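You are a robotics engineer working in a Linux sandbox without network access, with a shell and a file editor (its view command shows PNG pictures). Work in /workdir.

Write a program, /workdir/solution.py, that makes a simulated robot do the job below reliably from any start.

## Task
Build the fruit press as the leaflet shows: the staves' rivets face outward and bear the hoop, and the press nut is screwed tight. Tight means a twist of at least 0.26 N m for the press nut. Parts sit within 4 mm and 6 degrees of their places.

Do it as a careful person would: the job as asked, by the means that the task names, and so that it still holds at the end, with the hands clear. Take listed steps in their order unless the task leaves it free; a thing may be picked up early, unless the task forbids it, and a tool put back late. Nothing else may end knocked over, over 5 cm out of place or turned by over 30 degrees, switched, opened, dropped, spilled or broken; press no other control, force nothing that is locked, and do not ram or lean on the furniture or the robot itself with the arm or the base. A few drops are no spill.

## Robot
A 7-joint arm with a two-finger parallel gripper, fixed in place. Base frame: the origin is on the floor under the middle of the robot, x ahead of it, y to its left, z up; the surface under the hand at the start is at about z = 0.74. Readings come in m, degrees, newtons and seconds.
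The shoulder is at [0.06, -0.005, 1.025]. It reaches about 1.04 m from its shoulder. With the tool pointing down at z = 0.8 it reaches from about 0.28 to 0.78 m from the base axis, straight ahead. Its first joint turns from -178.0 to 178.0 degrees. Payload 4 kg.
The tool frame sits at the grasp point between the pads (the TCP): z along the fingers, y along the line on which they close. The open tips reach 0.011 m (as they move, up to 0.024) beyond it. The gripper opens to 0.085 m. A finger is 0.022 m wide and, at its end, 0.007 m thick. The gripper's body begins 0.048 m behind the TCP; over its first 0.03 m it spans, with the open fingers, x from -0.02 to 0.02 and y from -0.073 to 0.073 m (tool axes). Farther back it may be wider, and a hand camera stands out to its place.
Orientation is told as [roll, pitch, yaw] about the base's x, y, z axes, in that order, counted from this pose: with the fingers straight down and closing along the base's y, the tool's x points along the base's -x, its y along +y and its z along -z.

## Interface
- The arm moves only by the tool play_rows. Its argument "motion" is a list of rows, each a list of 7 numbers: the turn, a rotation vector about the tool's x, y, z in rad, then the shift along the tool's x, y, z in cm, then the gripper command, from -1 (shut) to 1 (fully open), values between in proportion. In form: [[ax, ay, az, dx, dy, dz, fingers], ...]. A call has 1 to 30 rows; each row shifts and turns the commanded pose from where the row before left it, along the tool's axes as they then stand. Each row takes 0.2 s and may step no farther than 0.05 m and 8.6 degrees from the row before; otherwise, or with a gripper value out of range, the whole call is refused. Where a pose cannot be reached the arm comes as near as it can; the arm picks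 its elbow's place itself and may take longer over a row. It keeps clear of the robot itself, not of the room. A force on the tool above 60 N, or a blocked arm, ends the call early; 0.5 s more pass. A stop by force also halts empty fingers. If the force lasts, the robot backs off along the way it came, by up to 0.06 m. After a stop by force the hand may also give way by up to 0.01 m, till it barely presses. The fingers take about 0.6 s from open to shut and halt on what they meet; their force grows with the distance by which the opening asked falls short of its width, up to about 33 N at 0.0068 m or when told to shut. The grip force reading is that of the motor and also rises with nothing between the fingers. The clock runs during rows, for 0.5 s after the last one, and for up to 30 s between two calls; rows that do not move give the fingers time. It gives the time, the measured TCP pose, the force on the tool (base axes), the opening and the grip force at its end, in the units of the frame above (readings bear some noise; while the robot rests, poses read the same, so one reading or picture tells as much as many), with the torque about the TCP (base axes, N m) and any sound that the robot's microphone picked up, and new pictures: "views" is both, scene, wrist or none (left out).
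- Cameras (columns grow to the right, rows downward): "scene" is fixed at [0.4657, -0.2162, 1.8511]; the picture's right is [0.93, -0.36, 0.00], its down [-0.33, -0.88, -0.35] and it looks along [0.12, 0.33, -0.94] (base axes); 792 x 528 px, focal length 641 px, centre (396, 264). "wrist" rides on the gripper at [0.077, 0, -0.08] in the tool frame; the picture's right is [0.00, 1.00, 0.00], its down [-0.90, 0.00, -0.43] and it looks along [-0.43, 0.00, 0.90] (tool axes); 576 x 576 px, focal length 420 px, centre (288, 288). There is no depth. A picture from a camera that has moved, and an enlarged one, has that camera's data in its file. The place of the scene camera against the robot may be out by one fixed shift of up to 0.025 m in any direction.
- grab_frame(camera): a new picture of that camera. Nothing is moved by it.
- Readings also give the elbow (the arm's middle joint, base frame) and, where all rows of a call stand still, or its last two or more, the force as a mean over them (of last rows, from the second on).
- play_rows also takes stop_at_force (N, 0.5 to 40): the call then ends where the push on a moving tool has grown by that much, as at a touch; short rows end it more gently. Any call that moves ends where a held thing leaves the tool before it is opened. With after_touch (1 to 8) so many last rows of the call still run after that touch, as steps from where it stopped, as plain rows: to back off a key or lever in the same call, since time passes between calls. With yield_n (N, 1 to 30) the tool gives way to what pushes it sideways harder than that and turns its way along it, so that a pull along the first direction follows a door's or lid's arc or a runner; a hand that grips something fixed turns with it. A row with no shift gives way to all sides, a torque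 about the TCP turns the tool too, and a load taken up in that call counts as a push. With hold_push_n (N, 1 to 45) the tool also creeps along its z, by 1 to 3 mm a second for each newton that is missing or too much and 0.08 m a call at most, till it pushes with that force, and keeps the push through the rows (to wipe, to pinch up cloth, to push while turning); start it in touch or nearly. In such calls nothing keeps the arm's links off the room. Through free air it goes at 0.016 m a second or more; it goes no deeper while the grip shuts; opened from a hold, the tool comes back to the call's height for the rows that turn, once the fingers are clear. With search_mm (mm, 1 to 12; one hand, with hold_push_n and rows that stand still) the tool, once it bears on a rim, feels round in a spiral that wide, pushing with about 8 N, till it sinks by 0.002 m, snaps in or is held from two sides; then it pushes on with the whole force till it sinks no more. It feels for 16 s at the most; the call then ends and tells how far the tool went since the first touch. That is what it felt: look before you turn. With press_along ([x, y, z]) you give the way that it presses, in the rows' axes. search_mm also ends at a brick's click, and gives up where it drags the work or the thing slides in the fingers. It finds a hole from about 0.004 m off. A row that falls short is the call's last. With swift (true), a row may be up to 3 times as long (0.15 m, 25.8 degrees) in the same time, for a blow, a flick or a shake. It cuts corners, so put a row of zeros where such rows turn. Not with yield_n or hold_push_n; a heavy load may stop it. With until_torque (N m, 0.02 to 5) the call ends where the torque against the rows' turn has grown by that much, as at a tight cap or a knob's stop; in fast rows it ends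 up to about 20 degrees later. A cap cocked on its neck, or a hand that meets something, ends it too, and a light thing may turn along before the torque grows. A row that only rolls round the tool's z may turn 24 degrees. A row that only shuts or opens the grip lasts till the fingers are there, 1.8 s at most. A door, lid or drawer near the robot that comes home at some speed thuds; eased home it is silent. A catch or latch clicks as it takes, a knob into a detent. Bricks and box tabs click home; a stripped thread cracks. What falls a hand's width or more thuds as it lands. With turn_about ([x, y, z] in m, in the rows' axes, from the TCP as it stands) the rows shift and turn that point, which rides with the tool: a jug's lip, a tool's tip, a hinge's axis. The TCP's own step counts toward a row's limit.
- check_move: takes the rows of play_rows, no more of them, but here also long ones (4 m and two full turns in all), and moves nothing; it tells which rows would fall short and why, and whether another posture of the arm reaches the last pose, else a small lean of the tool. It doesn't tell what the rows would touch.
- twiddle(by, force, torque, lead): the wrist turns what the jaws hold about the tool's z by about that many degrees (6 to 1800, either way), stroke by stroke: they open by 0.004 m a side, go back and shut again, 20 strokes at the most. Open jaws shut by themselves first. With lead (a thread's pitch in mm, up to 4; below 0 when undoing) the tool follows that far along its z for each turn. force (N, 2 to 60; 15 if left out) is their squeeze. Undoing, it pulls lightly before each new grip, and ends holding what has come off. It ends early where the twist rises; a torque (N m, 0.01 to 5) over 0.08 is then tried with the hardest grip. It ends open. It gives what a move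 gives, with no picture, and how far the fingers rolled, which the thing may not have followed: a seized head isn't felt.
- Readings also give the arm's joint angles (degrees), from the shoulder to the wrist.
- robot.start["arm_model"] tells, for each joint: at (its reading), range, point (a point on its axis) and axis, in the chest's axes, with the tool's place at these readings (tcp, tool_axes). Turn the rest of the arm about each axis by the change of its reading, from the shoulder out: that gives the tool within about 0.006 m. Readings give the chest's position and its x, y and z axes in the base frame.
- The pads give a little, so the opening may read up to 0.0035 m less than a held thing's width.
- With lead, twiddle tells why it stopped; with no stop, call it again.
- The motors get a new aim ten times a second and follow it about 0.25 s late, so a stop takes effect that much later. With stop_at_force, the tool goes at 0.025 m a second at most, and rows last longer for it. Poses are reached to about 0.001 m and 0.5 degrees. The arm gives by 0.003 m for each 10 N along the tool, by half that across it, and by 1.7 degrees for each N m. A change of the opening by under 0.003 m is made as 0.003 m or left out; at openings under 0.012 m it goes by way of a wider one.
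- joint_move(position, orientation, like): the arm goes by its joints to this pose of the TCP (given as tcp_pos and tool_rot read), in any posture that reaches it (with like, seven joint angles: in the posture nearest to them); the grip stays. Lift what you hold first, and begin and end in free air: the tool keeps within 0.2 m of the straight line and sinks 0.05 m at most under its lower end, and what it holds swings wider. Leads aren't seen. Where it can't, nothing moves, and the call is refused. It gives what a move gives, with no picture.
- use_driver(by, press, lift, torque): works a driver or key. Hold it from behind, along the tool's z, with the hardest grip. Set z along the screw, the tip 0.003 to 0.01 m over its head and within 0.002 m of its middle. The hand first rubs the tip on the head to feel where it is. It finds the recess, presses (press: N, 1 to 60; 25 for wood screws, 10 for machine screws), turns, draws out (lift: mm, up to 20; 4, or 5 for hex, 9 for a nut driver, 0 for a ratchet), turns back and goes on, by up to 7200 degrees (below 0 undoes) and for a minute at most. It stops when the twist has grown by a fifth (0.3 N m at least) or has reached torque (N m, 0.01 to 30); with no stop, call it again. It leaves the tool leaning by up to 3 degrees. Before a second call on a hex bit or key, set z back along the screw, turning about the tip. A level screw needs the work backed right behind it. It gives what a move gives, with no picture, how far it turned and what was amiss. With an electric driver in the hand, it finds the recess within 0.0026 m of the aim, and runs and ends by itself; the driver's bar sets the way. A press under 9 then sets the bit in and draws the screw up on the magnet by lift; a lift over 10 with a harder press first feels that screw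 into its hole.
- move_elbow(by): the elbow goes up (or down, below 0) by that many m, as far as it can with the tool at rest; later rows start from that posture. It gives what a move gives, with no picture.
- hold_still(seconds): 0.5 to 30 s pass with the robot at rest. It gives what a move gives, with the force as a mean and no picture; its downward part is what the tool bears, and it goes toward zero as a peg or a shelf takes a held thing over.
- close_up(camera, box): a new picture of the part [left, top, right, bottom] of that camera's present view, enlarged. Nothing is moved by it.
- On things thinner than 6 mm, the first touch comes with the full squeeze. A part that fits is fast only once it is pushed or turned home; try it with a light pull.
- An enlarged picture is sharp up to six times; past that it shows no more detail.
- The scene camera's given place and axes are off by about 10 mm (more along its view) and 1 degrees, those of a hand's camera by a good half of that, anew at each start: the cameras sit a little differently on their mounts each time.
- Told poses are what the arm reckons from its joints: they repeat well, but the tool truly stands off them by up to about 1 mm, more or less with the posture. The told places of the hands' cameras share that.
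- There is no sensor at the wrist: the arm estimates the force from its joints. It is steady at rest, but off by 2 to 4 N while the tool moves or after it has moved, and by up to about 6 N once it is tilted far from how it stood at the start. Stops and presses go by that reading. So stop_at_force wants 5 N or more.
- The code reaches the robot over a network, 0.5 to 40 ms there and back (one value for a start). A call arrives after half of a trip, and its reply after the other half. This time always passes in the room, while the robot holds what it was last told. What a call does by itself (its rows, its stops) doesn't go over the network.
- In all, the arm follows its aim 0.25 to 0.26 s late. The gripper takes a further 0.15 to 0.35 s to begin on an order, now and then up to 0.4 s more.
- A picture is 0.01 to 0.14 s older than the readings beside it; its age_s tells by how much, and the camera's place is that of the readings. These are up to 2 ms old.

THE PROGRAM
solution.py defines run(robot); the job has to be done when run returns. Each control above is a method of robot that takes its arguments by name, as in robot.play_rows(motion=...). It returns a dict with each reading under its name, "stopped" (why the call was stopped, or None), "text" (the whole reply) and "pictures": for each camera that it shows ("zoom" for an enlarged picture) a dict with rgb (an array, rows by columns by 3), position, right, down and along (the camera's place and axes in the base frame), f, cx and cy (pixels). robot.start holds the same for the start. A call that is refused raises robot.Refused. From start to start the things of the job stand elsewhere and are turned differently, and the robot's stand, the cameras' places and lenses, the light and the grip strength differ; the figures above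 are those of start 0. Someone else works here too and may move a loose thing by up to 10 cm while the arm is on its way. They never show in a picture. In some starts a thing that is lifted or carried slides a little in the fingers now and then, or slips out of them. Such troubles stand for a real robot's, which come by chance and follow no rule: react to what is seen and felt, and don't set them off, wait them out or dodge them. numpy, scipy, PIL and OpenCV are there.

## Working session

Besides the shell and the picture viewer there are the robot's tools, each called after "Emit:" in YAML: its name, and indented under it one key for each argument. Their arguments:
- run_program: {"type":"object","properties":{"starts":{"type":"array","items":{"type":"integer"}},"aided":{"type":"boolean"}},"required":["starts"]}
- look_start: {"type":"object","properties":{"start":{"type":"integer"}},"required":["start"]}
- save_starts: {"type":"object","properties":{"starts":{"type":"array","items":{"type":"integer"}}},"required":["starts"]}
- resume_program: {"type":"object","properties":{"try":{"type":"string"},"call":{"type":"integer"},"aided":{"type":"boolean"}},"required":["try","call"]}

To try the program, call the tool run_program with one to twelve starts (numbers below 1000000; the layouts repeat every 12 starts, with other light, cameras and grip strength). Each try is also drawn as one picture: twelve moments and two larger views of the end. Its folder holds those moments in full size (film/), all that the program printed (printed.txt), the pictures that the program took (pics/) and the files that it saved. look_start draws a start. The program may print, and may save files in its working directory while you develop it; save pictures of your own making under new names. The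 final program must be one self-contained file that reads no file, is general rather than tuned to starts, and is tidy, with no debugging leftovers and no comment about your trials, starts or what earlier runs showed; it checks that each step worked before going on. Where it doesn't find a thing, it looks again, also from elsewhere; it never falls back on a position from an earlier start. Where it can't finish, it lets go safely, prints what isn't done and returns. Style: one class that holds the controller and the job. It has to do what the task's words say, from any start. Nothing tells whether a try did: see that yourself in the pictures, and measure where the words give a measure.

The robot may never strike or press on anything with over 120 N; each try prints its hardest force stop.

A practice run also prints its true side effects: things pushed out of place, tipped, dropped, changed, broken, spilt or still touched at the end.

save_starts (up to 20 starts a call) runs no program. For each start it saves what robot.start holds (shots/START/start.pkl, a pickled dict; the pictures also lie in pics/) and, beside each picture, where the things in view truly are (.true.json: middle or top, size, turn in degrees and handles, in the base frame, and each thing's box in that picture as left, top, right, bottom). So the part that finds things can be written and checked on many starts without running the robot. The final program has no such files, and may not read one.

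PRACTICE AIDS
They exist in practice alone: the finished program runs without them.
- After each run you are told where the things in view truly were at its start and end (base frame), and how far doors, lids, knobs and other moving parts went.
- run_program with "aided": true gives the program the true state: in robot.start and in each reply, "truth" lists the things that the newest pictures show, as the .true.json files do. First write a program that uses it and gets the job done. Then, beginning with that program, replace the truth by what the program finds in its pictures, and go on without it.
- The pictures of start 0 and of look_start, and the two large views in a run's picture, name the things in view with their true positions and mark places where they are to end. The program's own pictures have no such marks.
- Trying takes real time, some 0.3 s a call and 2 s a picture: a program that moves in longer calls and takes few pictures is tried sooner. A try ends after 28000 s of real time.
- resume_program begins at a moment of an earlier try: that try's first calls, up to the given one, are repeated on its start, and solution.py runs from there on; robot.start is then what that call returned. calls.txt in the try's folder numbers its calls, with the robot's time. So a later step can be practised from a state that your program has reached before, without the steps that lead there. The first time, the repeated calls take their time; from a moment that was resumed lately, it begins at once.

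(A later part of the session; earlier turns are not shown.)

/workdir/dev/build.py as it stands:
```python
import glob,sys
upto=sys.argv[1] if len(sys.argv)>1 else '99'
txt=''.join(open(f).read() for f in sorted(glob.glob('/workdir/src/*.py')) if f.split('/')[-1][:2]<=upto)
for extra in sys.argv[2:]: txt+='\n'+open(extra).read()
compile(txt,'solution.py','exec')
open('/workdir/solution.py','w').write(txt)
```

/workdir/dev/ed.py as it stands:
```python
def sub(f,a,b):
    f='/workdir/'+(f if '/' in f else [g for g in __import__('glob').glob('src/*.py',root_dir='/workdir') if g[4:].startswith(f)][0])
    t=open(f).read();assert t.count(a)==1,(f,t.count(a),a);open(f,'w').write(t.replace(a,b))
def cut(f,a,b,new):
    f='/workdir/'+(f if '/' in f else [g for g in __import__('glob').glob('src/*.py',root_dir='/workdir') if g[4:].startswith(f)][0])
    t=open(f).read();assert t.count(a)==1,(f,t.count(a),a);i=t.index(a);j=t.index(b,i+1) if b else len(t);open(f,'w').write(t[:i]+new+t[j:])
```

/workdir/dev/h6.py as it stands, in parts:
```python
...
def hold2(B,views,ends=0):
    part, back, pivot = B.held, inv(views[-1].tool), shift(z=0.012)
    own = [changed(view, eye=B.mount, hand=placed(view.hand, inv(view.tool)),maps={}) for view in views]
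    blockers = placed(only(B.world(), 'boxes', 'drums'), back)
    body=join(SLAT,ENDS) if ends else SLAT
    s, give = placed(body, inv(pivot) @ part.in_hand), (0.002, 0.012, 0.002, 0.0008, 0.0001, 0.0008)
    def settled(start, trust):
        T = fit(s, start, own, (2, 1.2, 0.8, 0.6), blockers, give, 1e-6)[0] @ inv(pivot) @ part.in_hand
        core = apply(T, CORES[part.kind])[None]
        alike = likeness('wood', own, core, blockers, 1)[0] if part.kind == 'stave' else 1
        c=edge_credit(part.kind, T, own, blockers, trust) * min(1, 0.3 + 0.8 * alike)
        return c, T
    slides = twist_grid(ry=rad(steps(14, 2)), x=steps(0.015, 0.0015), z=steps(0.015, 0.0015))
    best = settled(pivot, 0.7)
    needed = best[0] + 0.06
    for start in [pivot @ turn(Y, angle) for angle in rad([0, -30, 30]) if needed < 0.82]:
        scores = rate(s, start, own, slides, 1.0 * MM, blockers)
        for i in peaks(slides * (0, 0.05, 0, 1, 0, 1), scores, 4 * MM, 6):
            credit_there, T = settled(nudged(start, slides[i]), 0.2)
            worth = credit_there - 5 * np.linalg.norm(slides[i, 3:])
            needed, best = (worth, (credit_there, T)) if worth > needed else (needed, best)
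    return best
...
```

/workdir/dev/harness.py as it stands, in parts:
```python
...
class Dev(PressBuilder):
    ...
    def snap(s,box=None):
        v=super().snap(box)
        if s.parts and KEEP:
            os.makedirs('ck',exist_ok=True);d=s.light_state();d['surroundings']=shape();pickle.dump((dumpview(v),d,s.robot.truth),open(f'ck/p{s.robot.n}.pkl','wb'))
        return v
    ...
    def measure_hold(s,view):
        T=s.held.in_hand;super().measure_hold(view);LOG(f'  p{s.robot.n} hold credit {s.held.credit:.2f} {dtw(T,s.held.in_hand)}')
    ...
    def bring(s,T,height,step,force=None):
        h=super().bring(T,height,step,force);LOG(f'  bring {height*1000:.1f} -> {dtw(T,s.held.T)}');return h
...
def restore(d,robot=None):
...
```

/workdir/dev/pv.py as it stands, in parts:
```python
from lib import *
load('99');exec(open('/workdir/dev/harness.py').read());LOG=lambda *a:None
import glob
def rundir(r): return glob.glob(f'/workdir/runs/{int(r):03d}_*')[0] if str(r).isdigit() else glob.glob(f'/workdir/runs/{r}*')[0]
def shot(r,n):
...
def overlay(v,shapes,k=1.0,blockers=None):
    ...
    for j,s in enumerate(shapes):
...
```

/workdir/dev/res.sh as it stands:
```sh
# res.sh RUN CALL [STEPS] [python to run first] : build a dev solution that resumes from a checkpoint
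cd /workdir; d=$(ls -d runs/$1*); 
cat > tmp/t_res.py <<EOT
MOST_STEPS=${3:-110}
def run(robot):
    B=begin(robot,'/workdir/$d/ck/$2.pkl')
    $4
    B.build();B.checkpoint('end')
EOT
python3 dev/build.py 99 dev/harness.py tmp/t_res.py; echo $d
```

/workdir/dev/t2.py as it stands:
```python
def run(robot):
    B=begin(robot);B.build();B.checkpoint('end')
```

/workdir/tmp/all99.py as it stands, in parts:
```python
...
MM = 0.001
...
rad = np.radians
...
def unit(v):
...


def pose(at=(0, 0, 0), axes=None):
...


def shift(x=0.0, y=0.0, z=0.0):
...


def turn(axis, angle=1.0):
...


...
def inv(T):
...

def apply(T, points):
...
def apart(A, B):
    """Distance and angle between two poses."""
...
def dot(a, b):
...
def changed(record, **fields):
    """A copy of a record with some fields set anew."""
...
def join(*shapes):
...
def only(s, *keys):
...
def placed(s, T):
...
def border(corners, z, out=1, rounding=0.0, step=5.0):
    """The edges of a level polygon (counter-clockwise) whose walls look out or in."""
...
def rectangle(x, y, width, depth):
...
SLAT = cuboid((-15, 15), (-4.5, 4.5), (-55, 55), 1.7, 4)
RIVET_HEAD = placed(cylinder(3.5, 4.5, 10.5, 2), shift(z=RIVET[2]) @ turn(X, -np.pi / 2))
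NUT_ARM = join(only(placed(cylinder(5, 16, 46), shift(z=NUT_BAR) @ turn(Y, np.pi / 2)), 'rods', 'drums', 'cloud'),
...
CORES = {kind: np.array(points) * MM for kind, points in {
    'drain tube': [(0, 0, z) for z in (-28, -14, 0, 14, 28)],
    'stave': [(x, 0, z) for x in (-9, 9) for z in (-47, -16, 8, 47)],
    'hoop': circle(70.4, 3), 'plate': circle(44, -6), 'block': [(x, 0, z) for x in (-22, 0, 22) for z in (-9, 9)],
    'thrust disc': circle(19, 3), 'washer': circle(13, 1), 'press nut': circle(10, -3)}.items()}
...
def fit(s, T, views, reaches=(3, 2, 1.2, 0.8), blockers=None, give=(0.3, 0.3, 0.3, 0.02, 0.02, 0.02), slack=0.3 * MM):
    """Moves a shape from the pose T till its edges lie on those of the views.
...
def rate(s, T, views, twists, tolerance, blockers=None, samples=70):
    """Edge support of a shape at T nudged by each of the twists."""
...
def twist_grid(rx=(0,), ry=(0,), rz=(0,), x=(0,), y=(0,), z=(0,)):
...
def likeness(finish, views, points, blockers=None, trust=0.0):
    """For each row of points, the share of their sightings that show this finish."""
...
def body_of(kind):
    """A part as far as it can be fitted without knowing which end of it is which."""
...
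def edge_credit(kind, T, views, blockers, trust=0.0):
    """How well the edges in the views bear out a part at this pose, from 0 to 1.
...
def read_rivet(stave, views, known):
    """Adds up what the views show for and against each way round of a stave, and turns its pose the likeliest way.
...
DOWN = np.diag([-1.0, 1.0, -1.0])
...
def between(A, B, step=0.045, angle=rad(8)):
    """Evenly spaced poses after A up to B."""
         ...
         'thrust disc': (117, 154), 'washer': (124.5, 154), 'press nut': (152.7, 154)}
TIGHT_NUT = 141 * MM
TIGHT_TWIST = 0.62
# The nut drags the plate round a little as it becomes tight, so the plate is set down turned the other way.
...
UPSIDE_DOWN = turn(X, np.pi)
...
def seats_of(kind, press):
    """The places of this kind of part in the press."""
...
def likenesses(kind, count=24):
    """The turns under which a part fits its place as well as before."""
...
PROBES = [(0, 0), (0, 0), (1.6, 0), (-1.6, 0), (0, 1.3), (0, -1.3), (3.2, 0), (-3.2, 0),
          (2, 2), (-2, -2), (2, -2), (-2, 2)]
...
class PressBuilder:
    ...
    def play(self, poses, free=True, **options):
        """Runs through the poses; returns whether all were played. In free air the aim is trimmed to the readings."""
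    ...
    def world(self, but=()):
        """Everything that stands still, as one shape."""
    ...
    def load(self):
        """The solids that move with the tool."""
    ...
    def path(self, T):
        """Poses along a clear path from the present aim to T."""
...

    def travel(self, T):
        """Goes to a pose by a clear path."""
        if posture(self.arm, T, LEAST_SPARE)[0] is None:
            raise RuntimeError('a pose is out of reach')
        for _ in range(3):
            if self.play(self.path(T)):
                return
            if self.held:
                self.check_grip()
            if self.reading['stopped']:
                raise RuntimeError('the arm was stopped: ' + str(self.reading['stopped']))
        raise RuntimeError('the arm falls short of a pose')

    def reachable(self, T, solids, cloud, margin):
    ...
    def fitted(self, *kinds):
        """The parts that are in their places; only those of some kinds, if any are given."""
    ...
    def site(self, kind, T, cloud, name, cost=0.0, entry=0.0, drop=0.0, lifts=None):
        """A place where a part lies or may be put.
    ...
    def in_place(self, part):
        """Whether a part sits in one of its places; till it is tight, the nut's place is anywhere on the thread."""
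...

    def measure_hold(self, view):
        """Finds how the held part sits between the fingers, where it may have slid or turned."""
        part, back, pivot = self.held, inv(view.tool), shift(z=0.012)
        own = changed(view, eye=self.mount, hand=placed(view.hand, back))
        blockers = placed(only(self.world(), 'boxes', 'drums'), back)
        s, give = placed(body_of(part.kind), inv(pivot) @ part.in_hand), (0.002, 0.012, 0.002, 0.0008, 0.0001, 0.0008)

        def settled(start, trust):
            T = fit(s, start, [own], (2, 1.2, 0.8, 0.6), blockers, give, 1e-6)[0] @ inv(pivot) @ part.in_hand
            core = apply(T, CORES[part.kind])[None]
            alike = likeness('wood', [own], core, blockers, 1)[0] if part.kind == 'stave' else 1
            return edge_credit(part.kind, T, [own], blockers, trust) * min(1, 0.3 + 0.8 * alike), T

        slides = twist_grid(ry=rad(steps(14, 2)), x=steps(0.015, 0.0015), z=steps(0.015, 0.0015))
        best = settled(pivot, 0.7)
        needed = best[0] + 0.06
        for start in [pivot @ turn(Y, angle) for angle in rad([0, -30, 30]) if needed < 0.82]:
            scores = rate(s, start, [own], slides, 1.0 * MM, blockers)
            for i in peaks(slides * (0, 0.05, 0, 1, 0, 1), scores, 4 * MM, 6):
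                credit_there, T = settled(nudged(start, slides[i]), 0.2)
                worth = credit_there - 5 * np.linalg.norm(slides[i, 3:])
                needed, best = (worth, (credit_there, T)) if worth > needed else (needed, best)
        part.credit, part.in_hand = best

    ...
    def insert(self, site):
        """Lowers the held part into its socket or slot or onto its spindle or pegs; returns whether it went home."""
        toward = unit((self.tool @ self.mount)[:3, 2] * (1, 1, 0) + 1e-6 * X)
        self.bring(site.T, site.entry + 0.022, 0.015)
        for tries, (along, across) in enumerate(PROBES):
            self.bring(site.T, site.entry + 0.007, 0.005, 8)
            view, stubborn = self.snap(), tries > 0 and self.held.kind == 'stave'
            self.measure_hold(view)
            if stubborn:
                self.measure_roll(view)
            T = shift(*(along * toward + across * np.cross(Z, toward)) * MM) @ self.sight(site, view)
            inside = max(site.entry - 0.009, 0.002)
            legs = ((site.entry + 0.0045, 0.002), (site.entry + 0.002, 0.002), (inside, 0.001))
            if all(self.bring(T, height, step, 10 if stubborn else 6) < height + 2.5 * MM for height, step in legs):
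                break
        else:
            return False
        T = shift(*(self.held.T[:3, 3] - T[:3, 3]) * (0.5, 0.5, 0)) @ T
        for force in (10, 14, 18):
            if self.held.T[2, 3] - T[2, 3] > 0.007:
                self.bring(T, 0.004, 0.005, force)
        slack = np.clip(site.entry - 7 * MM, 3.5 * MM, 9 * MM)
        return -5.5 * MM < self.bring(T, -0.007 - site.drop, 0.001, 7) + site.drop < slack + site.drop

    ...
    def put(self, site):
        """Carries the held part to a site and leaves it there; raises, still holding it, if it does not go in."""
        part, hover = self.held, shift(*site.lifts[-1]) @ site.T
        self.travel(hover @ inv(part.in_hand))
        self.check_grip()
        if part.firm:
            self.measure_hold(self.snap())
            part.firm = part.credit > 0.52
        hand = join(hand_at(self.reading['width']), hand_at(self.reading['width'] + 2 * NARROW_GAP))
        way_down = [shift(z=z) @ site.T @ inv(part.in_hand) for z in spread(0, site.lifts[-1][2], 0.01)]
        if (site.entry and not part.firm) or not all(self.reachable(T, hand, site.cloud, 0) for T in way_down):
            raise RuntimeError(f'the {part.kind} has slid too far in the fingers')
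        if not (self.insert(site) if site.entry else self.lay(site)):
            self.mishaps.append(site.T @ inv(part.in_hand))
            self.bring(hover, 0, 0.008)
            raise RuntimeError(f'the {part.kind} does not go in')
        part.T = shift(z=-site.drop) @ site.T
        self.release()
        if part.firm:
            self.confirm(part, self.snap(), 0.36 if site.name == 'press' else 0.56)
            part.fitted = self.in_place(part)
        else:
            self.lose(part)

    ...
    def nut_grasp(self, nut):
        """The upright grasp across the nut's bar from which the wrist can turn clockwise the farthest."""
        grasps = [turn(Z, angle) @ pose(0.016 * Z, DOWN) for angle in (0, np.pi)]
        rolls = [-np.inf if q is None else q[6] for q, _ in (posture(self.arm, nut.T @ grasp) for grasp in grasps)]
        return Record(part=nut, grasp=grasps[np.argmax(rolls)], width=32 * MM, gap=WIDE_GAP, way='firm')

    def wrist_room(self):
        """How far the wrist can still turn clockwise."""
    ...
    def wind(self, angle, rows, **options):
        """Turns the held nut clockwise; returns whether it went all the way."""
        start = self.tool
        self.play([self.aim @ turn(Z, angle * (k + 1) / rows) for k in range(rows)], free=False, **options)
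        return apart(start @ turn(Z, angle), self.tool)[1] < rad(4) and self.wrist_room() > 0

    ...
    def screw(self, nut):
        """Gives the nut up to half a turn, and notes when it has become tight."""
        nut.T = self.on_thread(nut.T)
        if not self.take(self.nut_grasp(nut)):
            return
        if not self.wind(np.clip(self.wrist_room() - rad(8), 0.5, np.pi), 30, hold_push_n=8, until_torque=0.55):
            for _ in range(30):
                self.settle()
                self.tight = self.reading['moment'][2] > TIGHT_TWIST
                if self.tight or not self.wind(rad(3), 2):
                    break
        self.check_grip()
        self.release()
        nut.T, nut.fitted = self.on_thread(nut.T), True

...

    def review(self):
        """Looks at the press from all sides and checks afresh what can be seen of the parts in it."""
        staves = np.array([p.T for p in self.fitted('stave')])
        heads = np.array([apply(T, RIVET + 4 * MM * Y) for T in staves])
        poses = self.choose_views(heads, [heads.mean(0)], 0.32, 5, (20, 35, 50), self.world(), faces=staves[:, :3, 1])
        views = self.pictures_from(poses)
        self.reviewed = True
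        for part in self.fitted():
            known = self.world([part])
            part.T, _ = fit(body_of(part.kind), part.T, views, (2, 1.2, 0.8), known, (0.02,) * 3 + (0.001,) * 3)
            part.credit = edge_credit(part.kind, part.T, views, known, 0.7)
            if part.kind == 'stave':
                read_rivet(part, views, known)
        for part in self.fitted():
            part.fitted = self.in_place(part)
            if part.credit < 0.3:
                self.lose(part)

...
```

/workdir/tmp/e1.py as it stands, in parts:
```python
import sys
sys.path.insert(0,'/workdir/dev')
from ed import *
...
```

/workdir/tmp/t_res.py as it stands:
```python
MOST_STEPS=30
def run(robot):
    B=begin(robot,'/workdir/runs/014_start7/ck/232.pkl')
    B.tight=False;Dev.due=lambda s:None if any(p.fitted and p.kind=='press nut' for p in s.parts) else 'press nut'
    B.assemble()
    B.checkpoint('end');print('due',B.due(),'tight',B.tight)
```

View /workdir/tmp/m.png

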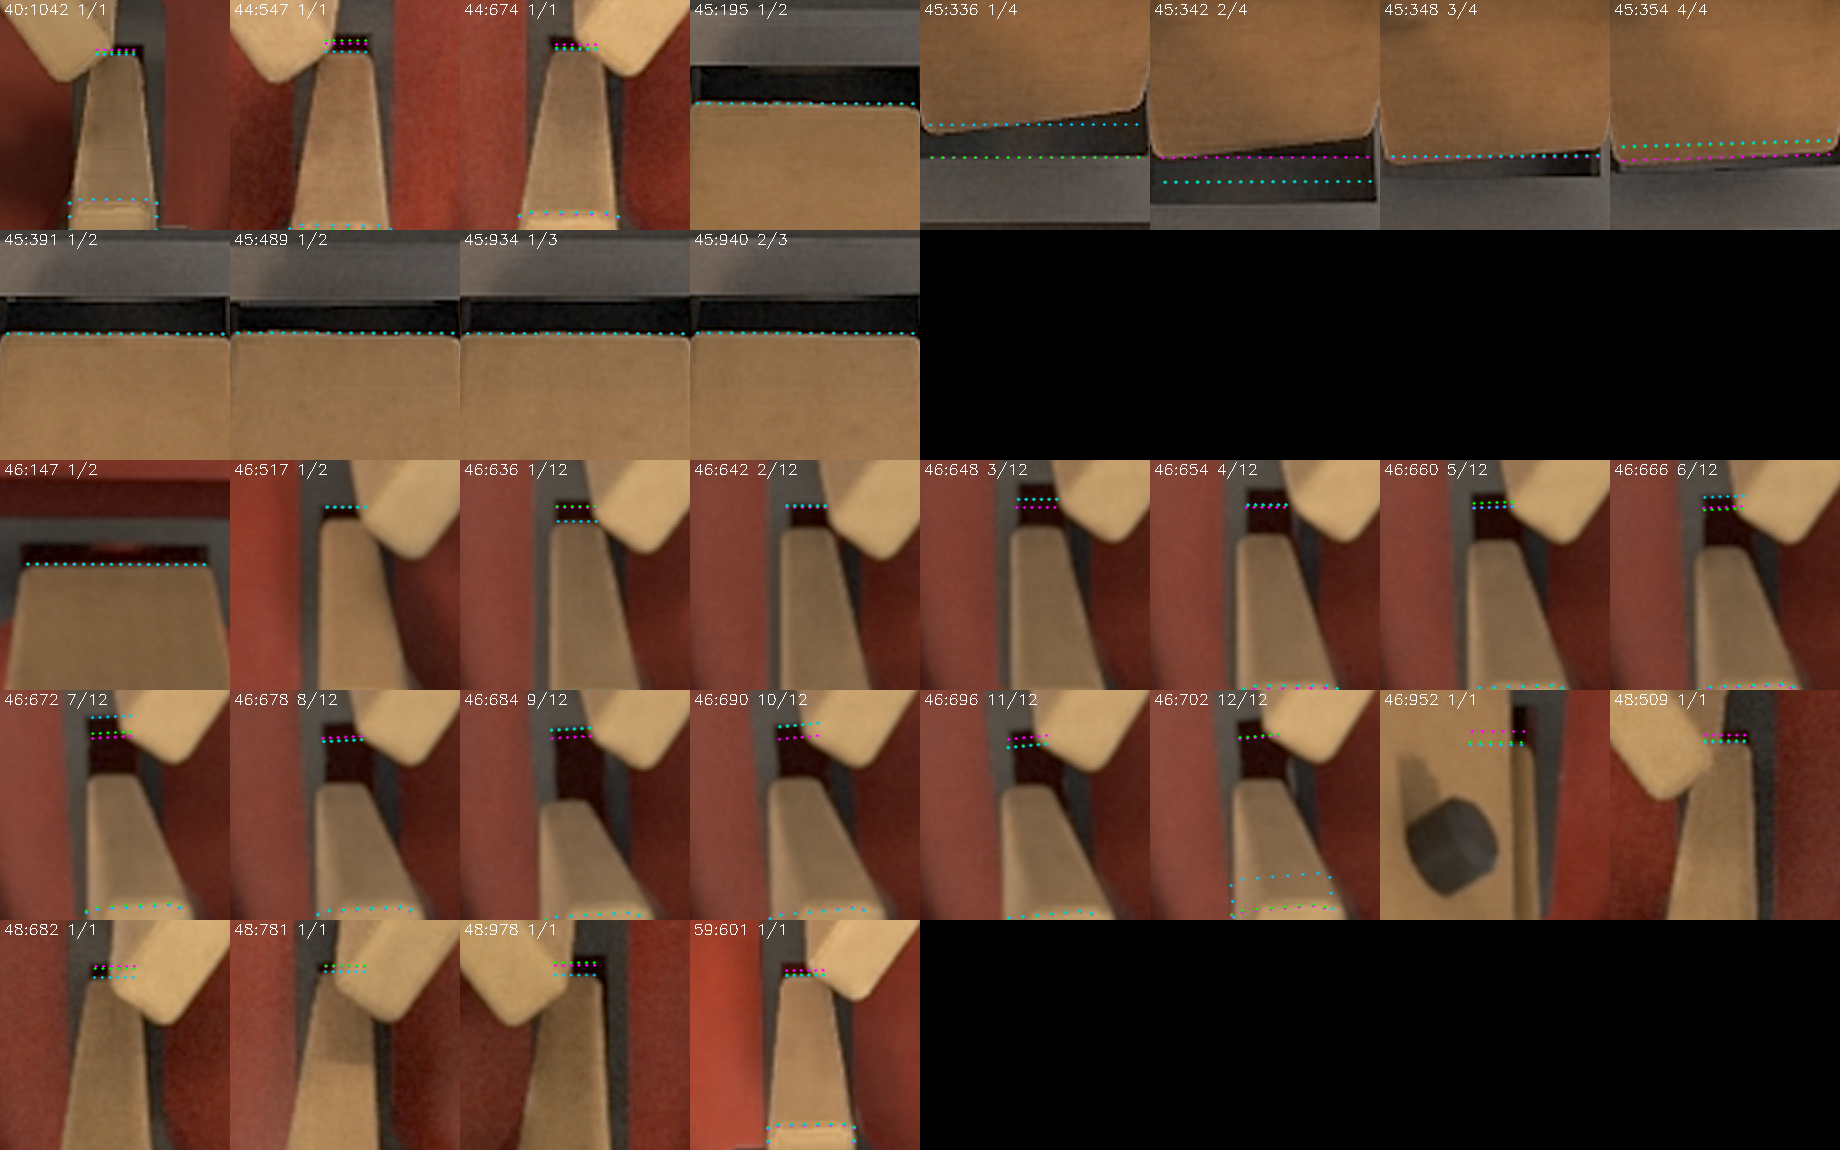

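```bash
cd /workdir; cat > tmp/e4.py <<'EOF'
import sys;sys.path.insert(0,'/workdir/dev')
from ed import *
# measure_hold with several views and dense ends
sub('25',"RIVET_HEAD = placed(","SLAT_END = border(rectangle(0, 0, 30, 9), 55, 1, 1.7, 1.5)\nRIVET_HEAD = placed(")
cut('60','    def measure_hold(self, view):','        slides = twist_grid(','''    def measure_hold(self, views):
        """Finds how the held part sits between the fingers, where it may have slid or turned.

        From view to view its edges stay where they are, while those behind it move."""
        part, pivot = self.held, shift(z=0.012)
        own = [changed(view, eye=self.mount, hand=placed(view.hand, inv(view.tool))) for view in views]
        blockers = placed(only(self.world(), 'boxes', 'drums'), inv(views[-1].tool))
        ends = [SLAT_END, placed(SLAT_END, UPSIDE_DOWN)] if part.kind == 'stave' else []
        s = placed(join(body_of(part.kind), *ends), inv(pivot) @ part.in_hand)
        give = (0.002, 0.012, 0.002, 0.0008, 0.0001, 0.0008)

        def settled(start, trust):
            T = fit(s, start, own, (2, 1.2, 0.8, 0.6), blockers, give, 1e-6)[0] @ inv(pivot) @ part.in_hand
            core = apply(T, CORES[part.kind])[None]
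            alike = likeness('wood', own, core, blockers, 1)[0] if part.kind == 'stave' else 1
            return edge_credit(part.kind, T, own, blockers, trust) * min(1, 0.3 + 0.8 * alike), T

''')
sub('60',"scores = rate(s, start, [own], slides,","scores = rate(s, start, own, slides,")
sub('60','''        self.bring(site.T, site.entry + 0.022, 0.015)
        for tries, (along, across) in enumerate(PROBES):
            self.bring(site.T, site.entry + 0.007, 0.005, 8)
            view, stubborn = self.snap(), tries > 0 and self.held.kind == 'stave'
            self.measure_hold(view)
''','''        for tries, (along, across) in enumerate(PROBES):
            self.bring(site.T, site.entry + 0.022, 0.008 if tries else 0.015)
            from_higher = self.snap()
            self.bring(site.T, site.entry + 0.007, 0.005, 8)
            view, stubborn = self.snap(), tries > 0 and self.held.kind == 'stave'
            self.measure_hold([from_higher, view])
''')
sub('60',"            self.measure_hold(self.snap())","            self.measure_hold([self.snap()])")
# nut
sub('60',"pose(0.016 * Z, DOWN)","pose(0.018 * Z, DOWN)")
sub('60','''        """Turns the held nut clockwise; returns whether it went all the way."""
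        start = self.tool
        self.play([self.aim @ turn(Z, angle * (k + 1) / rows) for k in range(rows)], free=False, **options)
''','''        """Turns the held nut clockwise along its thread; returns whether it went all the way."""
        start, angles = self.tool, angle * np.arange(1, rows + 1) / rows
        self.play([self.aim @ turn(Z, a) @ shift(z=PITCH * a / (2 * np.pi)) for a in angles], free=False, **options)
''')
sub('60','''        """Gives the nut up to half a turn, and notes when it has become tight."""
''','''        """Gives the nut up to half a turn, pressing it on at first, and notes when it has become tight."""
''')
sub('60','''        if not self.wind(np.clip(self.wrist_room() - rad(8), 0.5, np.pi), 30, hold_push_n=8, until_torque=0.55):
''','''        push = {'hold_push_n': 8} if nut.T[2, 3] - self.press[2, 3] > TIGHT_NUT + 3 * PITCH else {}
        if not self.wind(np.clip(self.wrist_room() - rad(8), 0.5, np.pi), 30, until_torque=0.55, **push):
''')
sub('45',"TIGHT_NUT = 141 * MM\n","TIGHT_NUT, PITCH = 141 * MM, 2 * MM\n")
# travel
sub('50','''    def travel(self, T):
''','''    def sidestep(self):
        """Goes a little way toward the open space over the press, and so away from the robot's body, if it can."""
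        way = unit(self.press[:3, 3] + 0.3 * Z - self.aim[:3, 3])
        poses, solids, cloud = between(self.aim, shift(*0.1 * way) @ self.aim, 0.02), self.load(), self.world().cloud
        self.play(list(itertools.takewhile(lambda T: self.reachable(T, solids, cloud, 0.02), poses)))

    def travel(self, T):
''')
sub('50','''                raise RuntimeError('the arm was stopped: ' + str(self.reading['stopped']))
''','''                raise RuntimeError('the arm was stopped: ' + str(self.reading['stopped']))
            self.sidestep()
''')
# review
sub('70','''        for part in self.fitted():
            known = self.world([part])
            part.T, _ = fit(body_of(part.kind), part.T, views, (2, 1.2, 0.8), known, (0.02,) * 3 + (0.001,) * 3)
            part.credit = edge_credit(part.kind, part.T, views, known, 0.7)
            if part.kind == 'stave':
                read_rivet(part, views, known)
''','''        for part in self.fitted():
            self.refit(part, views)
''')
sub('70','''    def review(self):
''','''    def refit(self, part, views):
        """Fits a part in the press afresh: from where it was left, from its place, and as the nut may have turned it."""
        known, give = self.world([part]), (0.02,) * 3 + (0.001,) * 3
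        seats = [T @ R for T in seats_of(part.kind, self.press) for R in likenesses(part.kind)]
        starts = [part.T]
        if part.kind in ('stave', 'hoop'):
            starts.append(min(seats, key=lambda T: dot(apart(part.T, T), (1, 0.05))))
        if part.kind in ('plate', 'block'):
            starts += [self.press @ turn(Z, angle) @ inv(self.press) @ part.T for angle in rad([-4, 4, -8, -12])]
        fits = [fit(body_of(part.kind), start, views, (2, 1.2, 0.8), known, give)[0] for start in starts]
        credits = [edge_credit(part.kind, T, views, known, 0.7) for T in fits]
        part.credit, part.T = max(credits), fits[np.argmax(credits)]
        if part.kind == 'stave':
            read_rivet(part, views, known)

    def review(self):
''')
EOF
python3 tmp/e4.py && python3 - <<'EOF'
import re
p='/workdir/dev/harness.py';t=open(p).read()
print(t.count('def measure_hold(s,view)'))
EOF
grep -n "REVIEW" runs/026_start59/log.txt | cut -c1-900; grep -n "CHECKPOINT" runs/026_start59/log.txt | tail -3;  grep -n -A1 "CHECKPOINT" runs/026_start45/log.txt | tail -12 | cut -c1-100
```

```text
1
914:REVIEW [('st', 0.6, 1, 5.5, 0.4, 0.4), ('st', 0.62, 1, 8.9, 0.5, 0.7), ('st', 0.65, 1, 3.8, 0.8, 1.1), ('dr', 0.77, 1, 0.0, 0.7, 0.2), ('st', 0.68, 1, 8.3, 0.7, 1.6), ('st', 0.67, 1, 7.3, 0.3, 0.6), ('st', 0.68, 1, 9.7, 0.7, 1.4), ('st', 0.37, 1, 8.7, 2.2, 4.6), ('st', 0.63, 1, 8.9, 0.5, 0.2), ('st', 0.57, 1, 9.0, 0.8, 0.4), ('st', 0.61, 1, 7.6, 0.4, 0.3)]
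1406:REVIEW [('pl', 0.8, 1, 0.0, 0.8, 3.0), ('st', 0.66, 1, 6.1, 1.0, 0.6), ('st', 0.69, 1, 9.4, 0.6, 0.5), ('st', 0.56, 1, 5.3, 1.9, 1.1), ('th', 0.82, 1, 0.0, 1.4, 0.1), ('dr', 0.64, 1, 0.0, 0.5, 0.2), ('st', 0.63, 1, 9.3, 1.0, 1.6), ('st', 0.61, 1, 7.3, 0.5, 0.8), ('st', 0.59, 1, 9.7, 0.2, 1.6), ('st', 0.48, 0, 8.7, 3.6, 3.0), ('wa', 0.9, 1, 0.0, 0.6, 0.1), ('st', 0.64, 1, 10.0, 0.6, 1.3), ('ho', 0.76, 1, 0.0, 1.7, 0.5), ('st', 0.6, 1, 9.7, 0.8, 1.0), ('st', 0.58, 1, 7.6, 0.7, 0.8), ('bl', 0.83, 1, 0.0, 1.3, 0.3), ('bl', 0.83, 1, 0.0, 1.2, 0.6), ('pr', 0.63, 1, 0.0, 12.1, 0.5)]
1378:CHECKPOINT 1293  clock 2003.2 real 2903 cpu 186 rss 551 {'play': 2225, 'hold': 193, 'grab': 134, 'clos': 3}
1400:CHECKPOINT 1315  clock 2033.2 real 2976 cpu 186 rss 551 {'play': 2270, 'hold': 219, 'grab': 134, 'clos': 3}
1407:CHECKPOINT 1330 end clock 2051.8 real 2990 cpu 187 rss 551 {'play': 2278, 'hold': 222, 'grab': 137, 'clos': 3}
1516-SCREW 142.6
--
1527:CHECKPOINT 1403  clock 2105.4 real 3011 cpu 197 rss 566 {'play': 2246, 'hold': 215, 'grab': 153
1528-SCREW 141.5
--
1539:CHECKPOINT 1414  clock 2127.8 real 3053 cpu 198 rss 566 {'play': 2287, 'hold': 215, 'grab': 153
1540-SCREW 141.0
--
1580:CHECKPOINT 1464  clock 2186.9 real 3328 cpu 198 rss 566 {'play': 2437, 'hold': 339, 'grab': 154
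1581-   #1465 r9  t2189.5 F[0.9, 0.8, -4.4] Mz-0.07 w41.7 z1.0088  
--
1587:CHECKPOINT 1479 end clock 2207.4 real 3345 cpu 199 rss 566 {'play': 2447, 'hold': 342, 'grab': 
```

```bash
cd /workdir; cat > tmp/e5.py <<'EOF'
import sys;sys.path.insert(0,'/workdir/dev')
from ed import *
cut('70','    def refit(self, part, views):','        fits = [','''    def refit(self, part, views):
        """Fits a part in the press afresh, from where it was left and from other poses that it may well have."""
        known, give, starts = self.world([part]), (0.02,) * 3 + (0.001,) * 3, [part.T]
        if part.kind == 'stave':
            starts.append(min(self.seats('stave'), key=lambda T: apart(part.T, T)[0]))
        if part.kind in ('plate', 'block'):
            starts += [self.press @ turn(Z, angle) @ inv(self.press) @ part.T for angle in rad([4, -4, -8, -12])]
''')
EOF
python3 tmp/e5.py; cat > dev/r8.py <<'EOF'
from pv import *
import re
for r in sys.argv[1:]:
    L=open(rundir(r)+'/log.txt').read()
    for m in re.finditer(r'CHECKPOINT (\d+) [^\n]*\n((?:   #[^\n]*\n)*)REVIEW',L):
        n=int(m[1]);d=pickle.load(open(f'{rundir(r)}/ck/{n}.pkl','rb'));B=restore(d)
        ns=[k for k in range(n+1,n+22) if os.path.exists(f'{rundir(r)}/ck/p{k}.pkl')][:5]
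        views=[shot(r,k)[0] for k in ns];P=B.fitted()
        for p in P: B.refit(p,views)
        print(r,n,[(p.kind[:2],round(float(p.credit),2),int(B.in_place(p)))+min([(round(1000*float(apart(p.T,T)[0]),1),round(float(np.degrees(min(apart(p.T,T@R)[1] for R in likenesses(p.kind,120)))),1)) for T in seats_of(p.kind,B.press)]) for p in P])
EOF
cd dev; python3 r8.py 026_start59 026_start45 026_start46 2>&1 | cut -c1-700; cd ..; sh dev/res.sh 026_start44 79 3
```

```text
026_start59 849 [('st', 0.6, 1, 0.4, 0.4), ('st', 0.62, 1, 0.5, 0.7), ('st', 0.65, 1, 0.8, 1.1), ('dr', 0.77, 1, 0.7, 0.2), ('st', 0.68, 1, 0.7, 1.6), ('st', 0.67, 1, 0.3, 0.5), ('st', 0.68, 1, 0.7, 1.4), ('st', 0.65, 1, 0.5, 0.2), ('st', 0.65, 1, 0.5, 0.2), ('st', 0.57, 1, 0.8, 0.4), ('st', 0.62, 1, 0.4, 0.4)]
026_start59 1315 [('pl', 0.81, 1, 0.8, 5.0), ('st', 0.66, 1, 1.0, 0.6), ('st', 0.7, 1, 0.6, 0.6), ('st', 0.65, 1, 0.4, 1.5), ('th', 0.82, 1, 1.4, 0.1), ('dr', 0.64, 1, 0.5, 0.2), ('st', 0.61, 1, 1.1, 1.5), ('st', 0.62, 1, 0.6, 0.6), ('st', 0.6, 1, 0.2, 1.2), ('st', 0.58, 1, 0.8, 0.3), ('wa', 0.9, 1, 0.6, 0.1), ('st', 0.66, 1, 0.6, 1.3), ('ho', 0.76, 1, 1.7, 0.5), ('st', 0.61, 1, 0.8, 1.0), ('st', 0.59, 1, 0.7, 0.8), ('bl', 0.83, 1, 1.3, 0.3), ('bl', 0.83, 1, 1.2, 0.6), ('pr', 0.63, 1, 12.1, 0.5)]
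026_start45 1087 [('st', 0.67, 1, 0.7, 0.8), ('dr', 0.73, 1, 0.9, 0.3), ('st', 0.57, 1, 0.4, 0.8), ('st', 0.61, 1, 0.3, 0.5), ('st', 0.65, 1, 0.6, 0.2), ('st', 0.56, 1, 0.2, 0.2), ('st', 0.58, 1, 0.1, 0.8), ('st', 0.64, 1, 0.6, 0.2), ('st', 0.57, 1, 0.4, 0.2), ('st', 0.62, 1, 0.5, 0.4), ('st', 0.5, 1, 0.5, 0.1)]
026_start45 1464 [('st', 0.71, 1, 1.1, 1.0), ('pr', 0.61, 1, 11.9, 0.8), ('wa', 0.75, 1, 1.3, 0.5), ('pl', 0.71, 1, 0.5, 1.1), ('dr', 0.62, 1, 0.8, 0.3), ('bl', 0.81, 0, 7.0, 13.2), ('st', 0.56, 1, 0.8, 1.1), ('st', 0.59, 1, 1.2, 0.9), ('st', 0.62, 1, 0.6, 0.8), ('st', 0.55, 1, 0.4, 0.4), ('st', 0.68, 1, 0.6, 2.2), ('th', 0.77, 1, 1.2, 0.3), ('st', 0.62, 1, 1.4, 1.0), ('bl', 0.78, 0, 6.8, 12.0), ('ho', 0.69, 1, 1.9, 0.3), ('st', 0.61, 1, 0.5, 0.5), ('st', 0.64, 1, 0.8, 0.9), ('st', 0.6, 1, 1.4, 1.2)]
runs/026_start44
```

```bash
cd /workdir; python3 - <<'EOF'
import sys;sys.path.insert(0,'/workdir/dev')
from ed import *
sub('70',"        if part.kind in ('plate', 'block'):\n            starts +=","        if part.kind == 'block':\n            starts +=")
EOF
sh dev/res.sh 026_start44 79 3; rm -rf tmp/src_bak9; cp -r src tmp/src_bak9
```

```text
runs/026_start44
```

Emit:
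resume_program:
  try: "026_start44"
  call: 79

```text
start 44: the program ran to its end; ended at 209 s after 71 calls; force stops 0; side effects: none; picture: runs/028_start44/film.png
truly, at the start (base frame, m): press stave middle [0.486, 0.576, 0.746], turned 92.0 degrees; press stave middle [0.347, 0.656, 0.795], turned 7.0 degrees; press stave middle [0.197, 0.564, 0.795], turned 75.0 degrees; press stave middle [0.219, 0.3, 0.755], turned -166.0 degrees; press stave middle [0.473, 0.471, 0.757], turned -125.0 degrees; press stave middle [0.133, 0.496, 0.795], turned 101.0 degrees; press stave middle [0.177, 0.514, 0.795], turned -109.0 degrees; press stave middle [0.145, 0.352, 0.795], turned -51.0 degrees; press stave middle [0.534, 0.485, 0.753], turned -147.0 degrees; press stave middle [0.433, 0.613, 0.748], turned 85.0 degrees; pressing block middle [0.254, 0.241, 0.767], turned -79.0 degrees; pressing block middle [0.415, 0.079, 0.765], turned 175.0 degrees; drain tube middle [0.284, 0.633, 0.782], turned 164.0 degrees; press hoop middle [0.745, 0.115, 0.76], turned -45.0 degrees; pressing plate middle [0.601, 0.035, 0.767], turned -45.0 degrees; thrust disc middle [0.826, -0.192, 0.746], turned 51.0 degrees
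truly, at the end (base frame, m): press stave middle [0.486, 0.576, 0.746], turned 92.0 degrees; press stave middle [0.347, 0.656, 0.795], turned 7.0 degrees; press stave middle [0.513, 0.162, 0.842], turned -9.0 degrees; press stave middle [0.219, 0.3, 0.755], turned -166.0 degrees; press stave middle [0.473, 0.471, 0.757], turned -125.0 degrees; press stave middle [0.133, 0.496, 0.795], turned 101.0 degrees; press stave middle [0.177, 0.514, 0.795], turned -109.0 degrees; press stave middle [0.145, 0.352, 0.795], turned -51.0 degrees; press stave middle [0.534, 0.485, 0.753], turned -147.0 degrees; press stave middle [0.433, 0.613, 0.748], turned 85.0 degrees; pressing block middle [0.254, 0.241, 0.766], turned -79.0 degrees; pressing block middle [0.415, 0.079, 0.765], turned 175.0 degrees; drain tube middle [0.524, 0.227, 0.829], turned 120.0 degrees; press hoop middle [0.745, 0.115, 0.76], turned -45.0 degrees; pressing plate middle [0.601, 0.035, 0.767], turned -45.0 degrees; thrust disc middle [0.826, -0.192, 0.746], turned 51.0 degrees
Not done: stave not in place, hoop not in place, plate not in place, block not in place, thrust disc not in place, washer not in place, press nut not in place, press nut not tight
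```

```bash
cd /workdir; head -24 runs/028_start44/log.txt | cut -c1-150; sh dev/res.sh 026_start45 1392 8; grep CHECKPOINT runs/026_start45/log.txt | tail -7 | cut -c1-50
```

```text
CHECKPOINT 79  clock 106.6 real 67 cpu 3 rss 211 {}
MOVE drain tube>press firm c1.7 w26 g7 l30/30 sure True to [-0.0, 0.0, 20.5] from [-457.7, 118.6, -26.4]
   #80 r29  t111.0 F[-0.5, 1.0, -0.2] Mz-0.26 w39.6 z1.0257  
   #81 r5  t112.5 F[-2.0, 0.6, -1.3] Mz-0.24 w39.6 z1.0464  
   #82 r28  t120.3 F[0.2, 0.1, 0.9] Mz-0.09 w39.6 z0.8875  
  p84 confirm drain tube credit 0.75 [0.1, -0.1, -0.0] [0.6, -0.2, 0.4] 
   #85 r2  t122.4 F[0.0, 0.8, 0.6] Mz-0.13 w39.6 z0.8558  
   #86 r5 stop_a=8 t123.9 F[-0.1, 1.6, 2.7] Mz-0.13 w39.6 z0.8341  
   #87 r4 stop_a=6 t125.2 F[-0.2, 0.2, 1.6] Mz-0.17 w39.6 z0.8287  
   #88 r1  t126.3 F[-0.5, 0.1, 1.9] Mz-0.18 w26.1 z0.829  
   #89 r4 stop_a=20 t127.7 F[-0.1, 1.4, -1.3] Mz-0.24 w26.1 z0.8416  
   #90 r10  t130.2 F[1.1, 1.0, -1.8] Mz-0.17 w26.1 z0.9494  
   #91 r15  t133.7 F[1.0, -0.7, 2.0] Mz0.03 w25.5 z1.0742  
  p93 hold credit 0.85 [0.1, -0.1, -0.1] [-0.6, -0.1, -0.4]
   #94 r1  t135.5 F[1.1, 1.1, 1.1] Mz-0.13 w25.5 z1.0722  
  bring 198.0 -> [-0.2, -0.3, 0.3] [0.2, -0.4, 197.6]
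   #97 r3 stop_a=8 t137.7 F[1.1, 0.4, 1.1] Mz-0.1 w25.5 z1.0578  
  bring 183.0 -> [0.3, -0.0, -0.3] [0.0, 0.7, 183.2]
  p99 hold credit 0.92 [0.2, -0.0, -0.1] [0.1, -0.3, -0.1]
  p99 sight [-0.3, -0.2, -0.0]
   #100 r2 stop_a=6 t139.7 F[1.2, 1.6, 0.4] Mz-0.28 w25.5 z1.0555  
  bring 180.5 -> [0.2, 0.1, 0.3] [-0.4, -0.4, 180.9]
   #101 r2 stop_a=6 t140.6 F[1.1, 1.7, 1.3] Mz-0.23 w25.5 z1.0515  
  bring 178.0 -> [-0.4, 0.0, -0.2] [-0.5, 0.3, 177.0]
runs/026_start45
CHECKPOINT 1370  clock 2037.4 real 2882 cpu 197 rs
CHECKPOINT 1381  clock 2059.8 real 2923 cpu 197 rs
CHECKPOINT 1392  clock 2082.6 real 2968 cpu 197 rs
CHECKPOINT 1403  clock 2105.4 real 3011 cpu 197 rs
CHECKPOINT 1414  clock 2127.8 real 3053 cpu 198 rs
CHECKPOINT 1464  clock 2186.9 real 3328 cpu 198 rs
CHECKPOINT 1479 end clock 2207.4 real 3345 cpu 199
```

```bash
cd /workdir; rm -rf runs/020_start7/ck runs/028_start44/ck; python3 dev/build.py 99 dev/harness.py dev/t2.py
```

```text
(no output)
```

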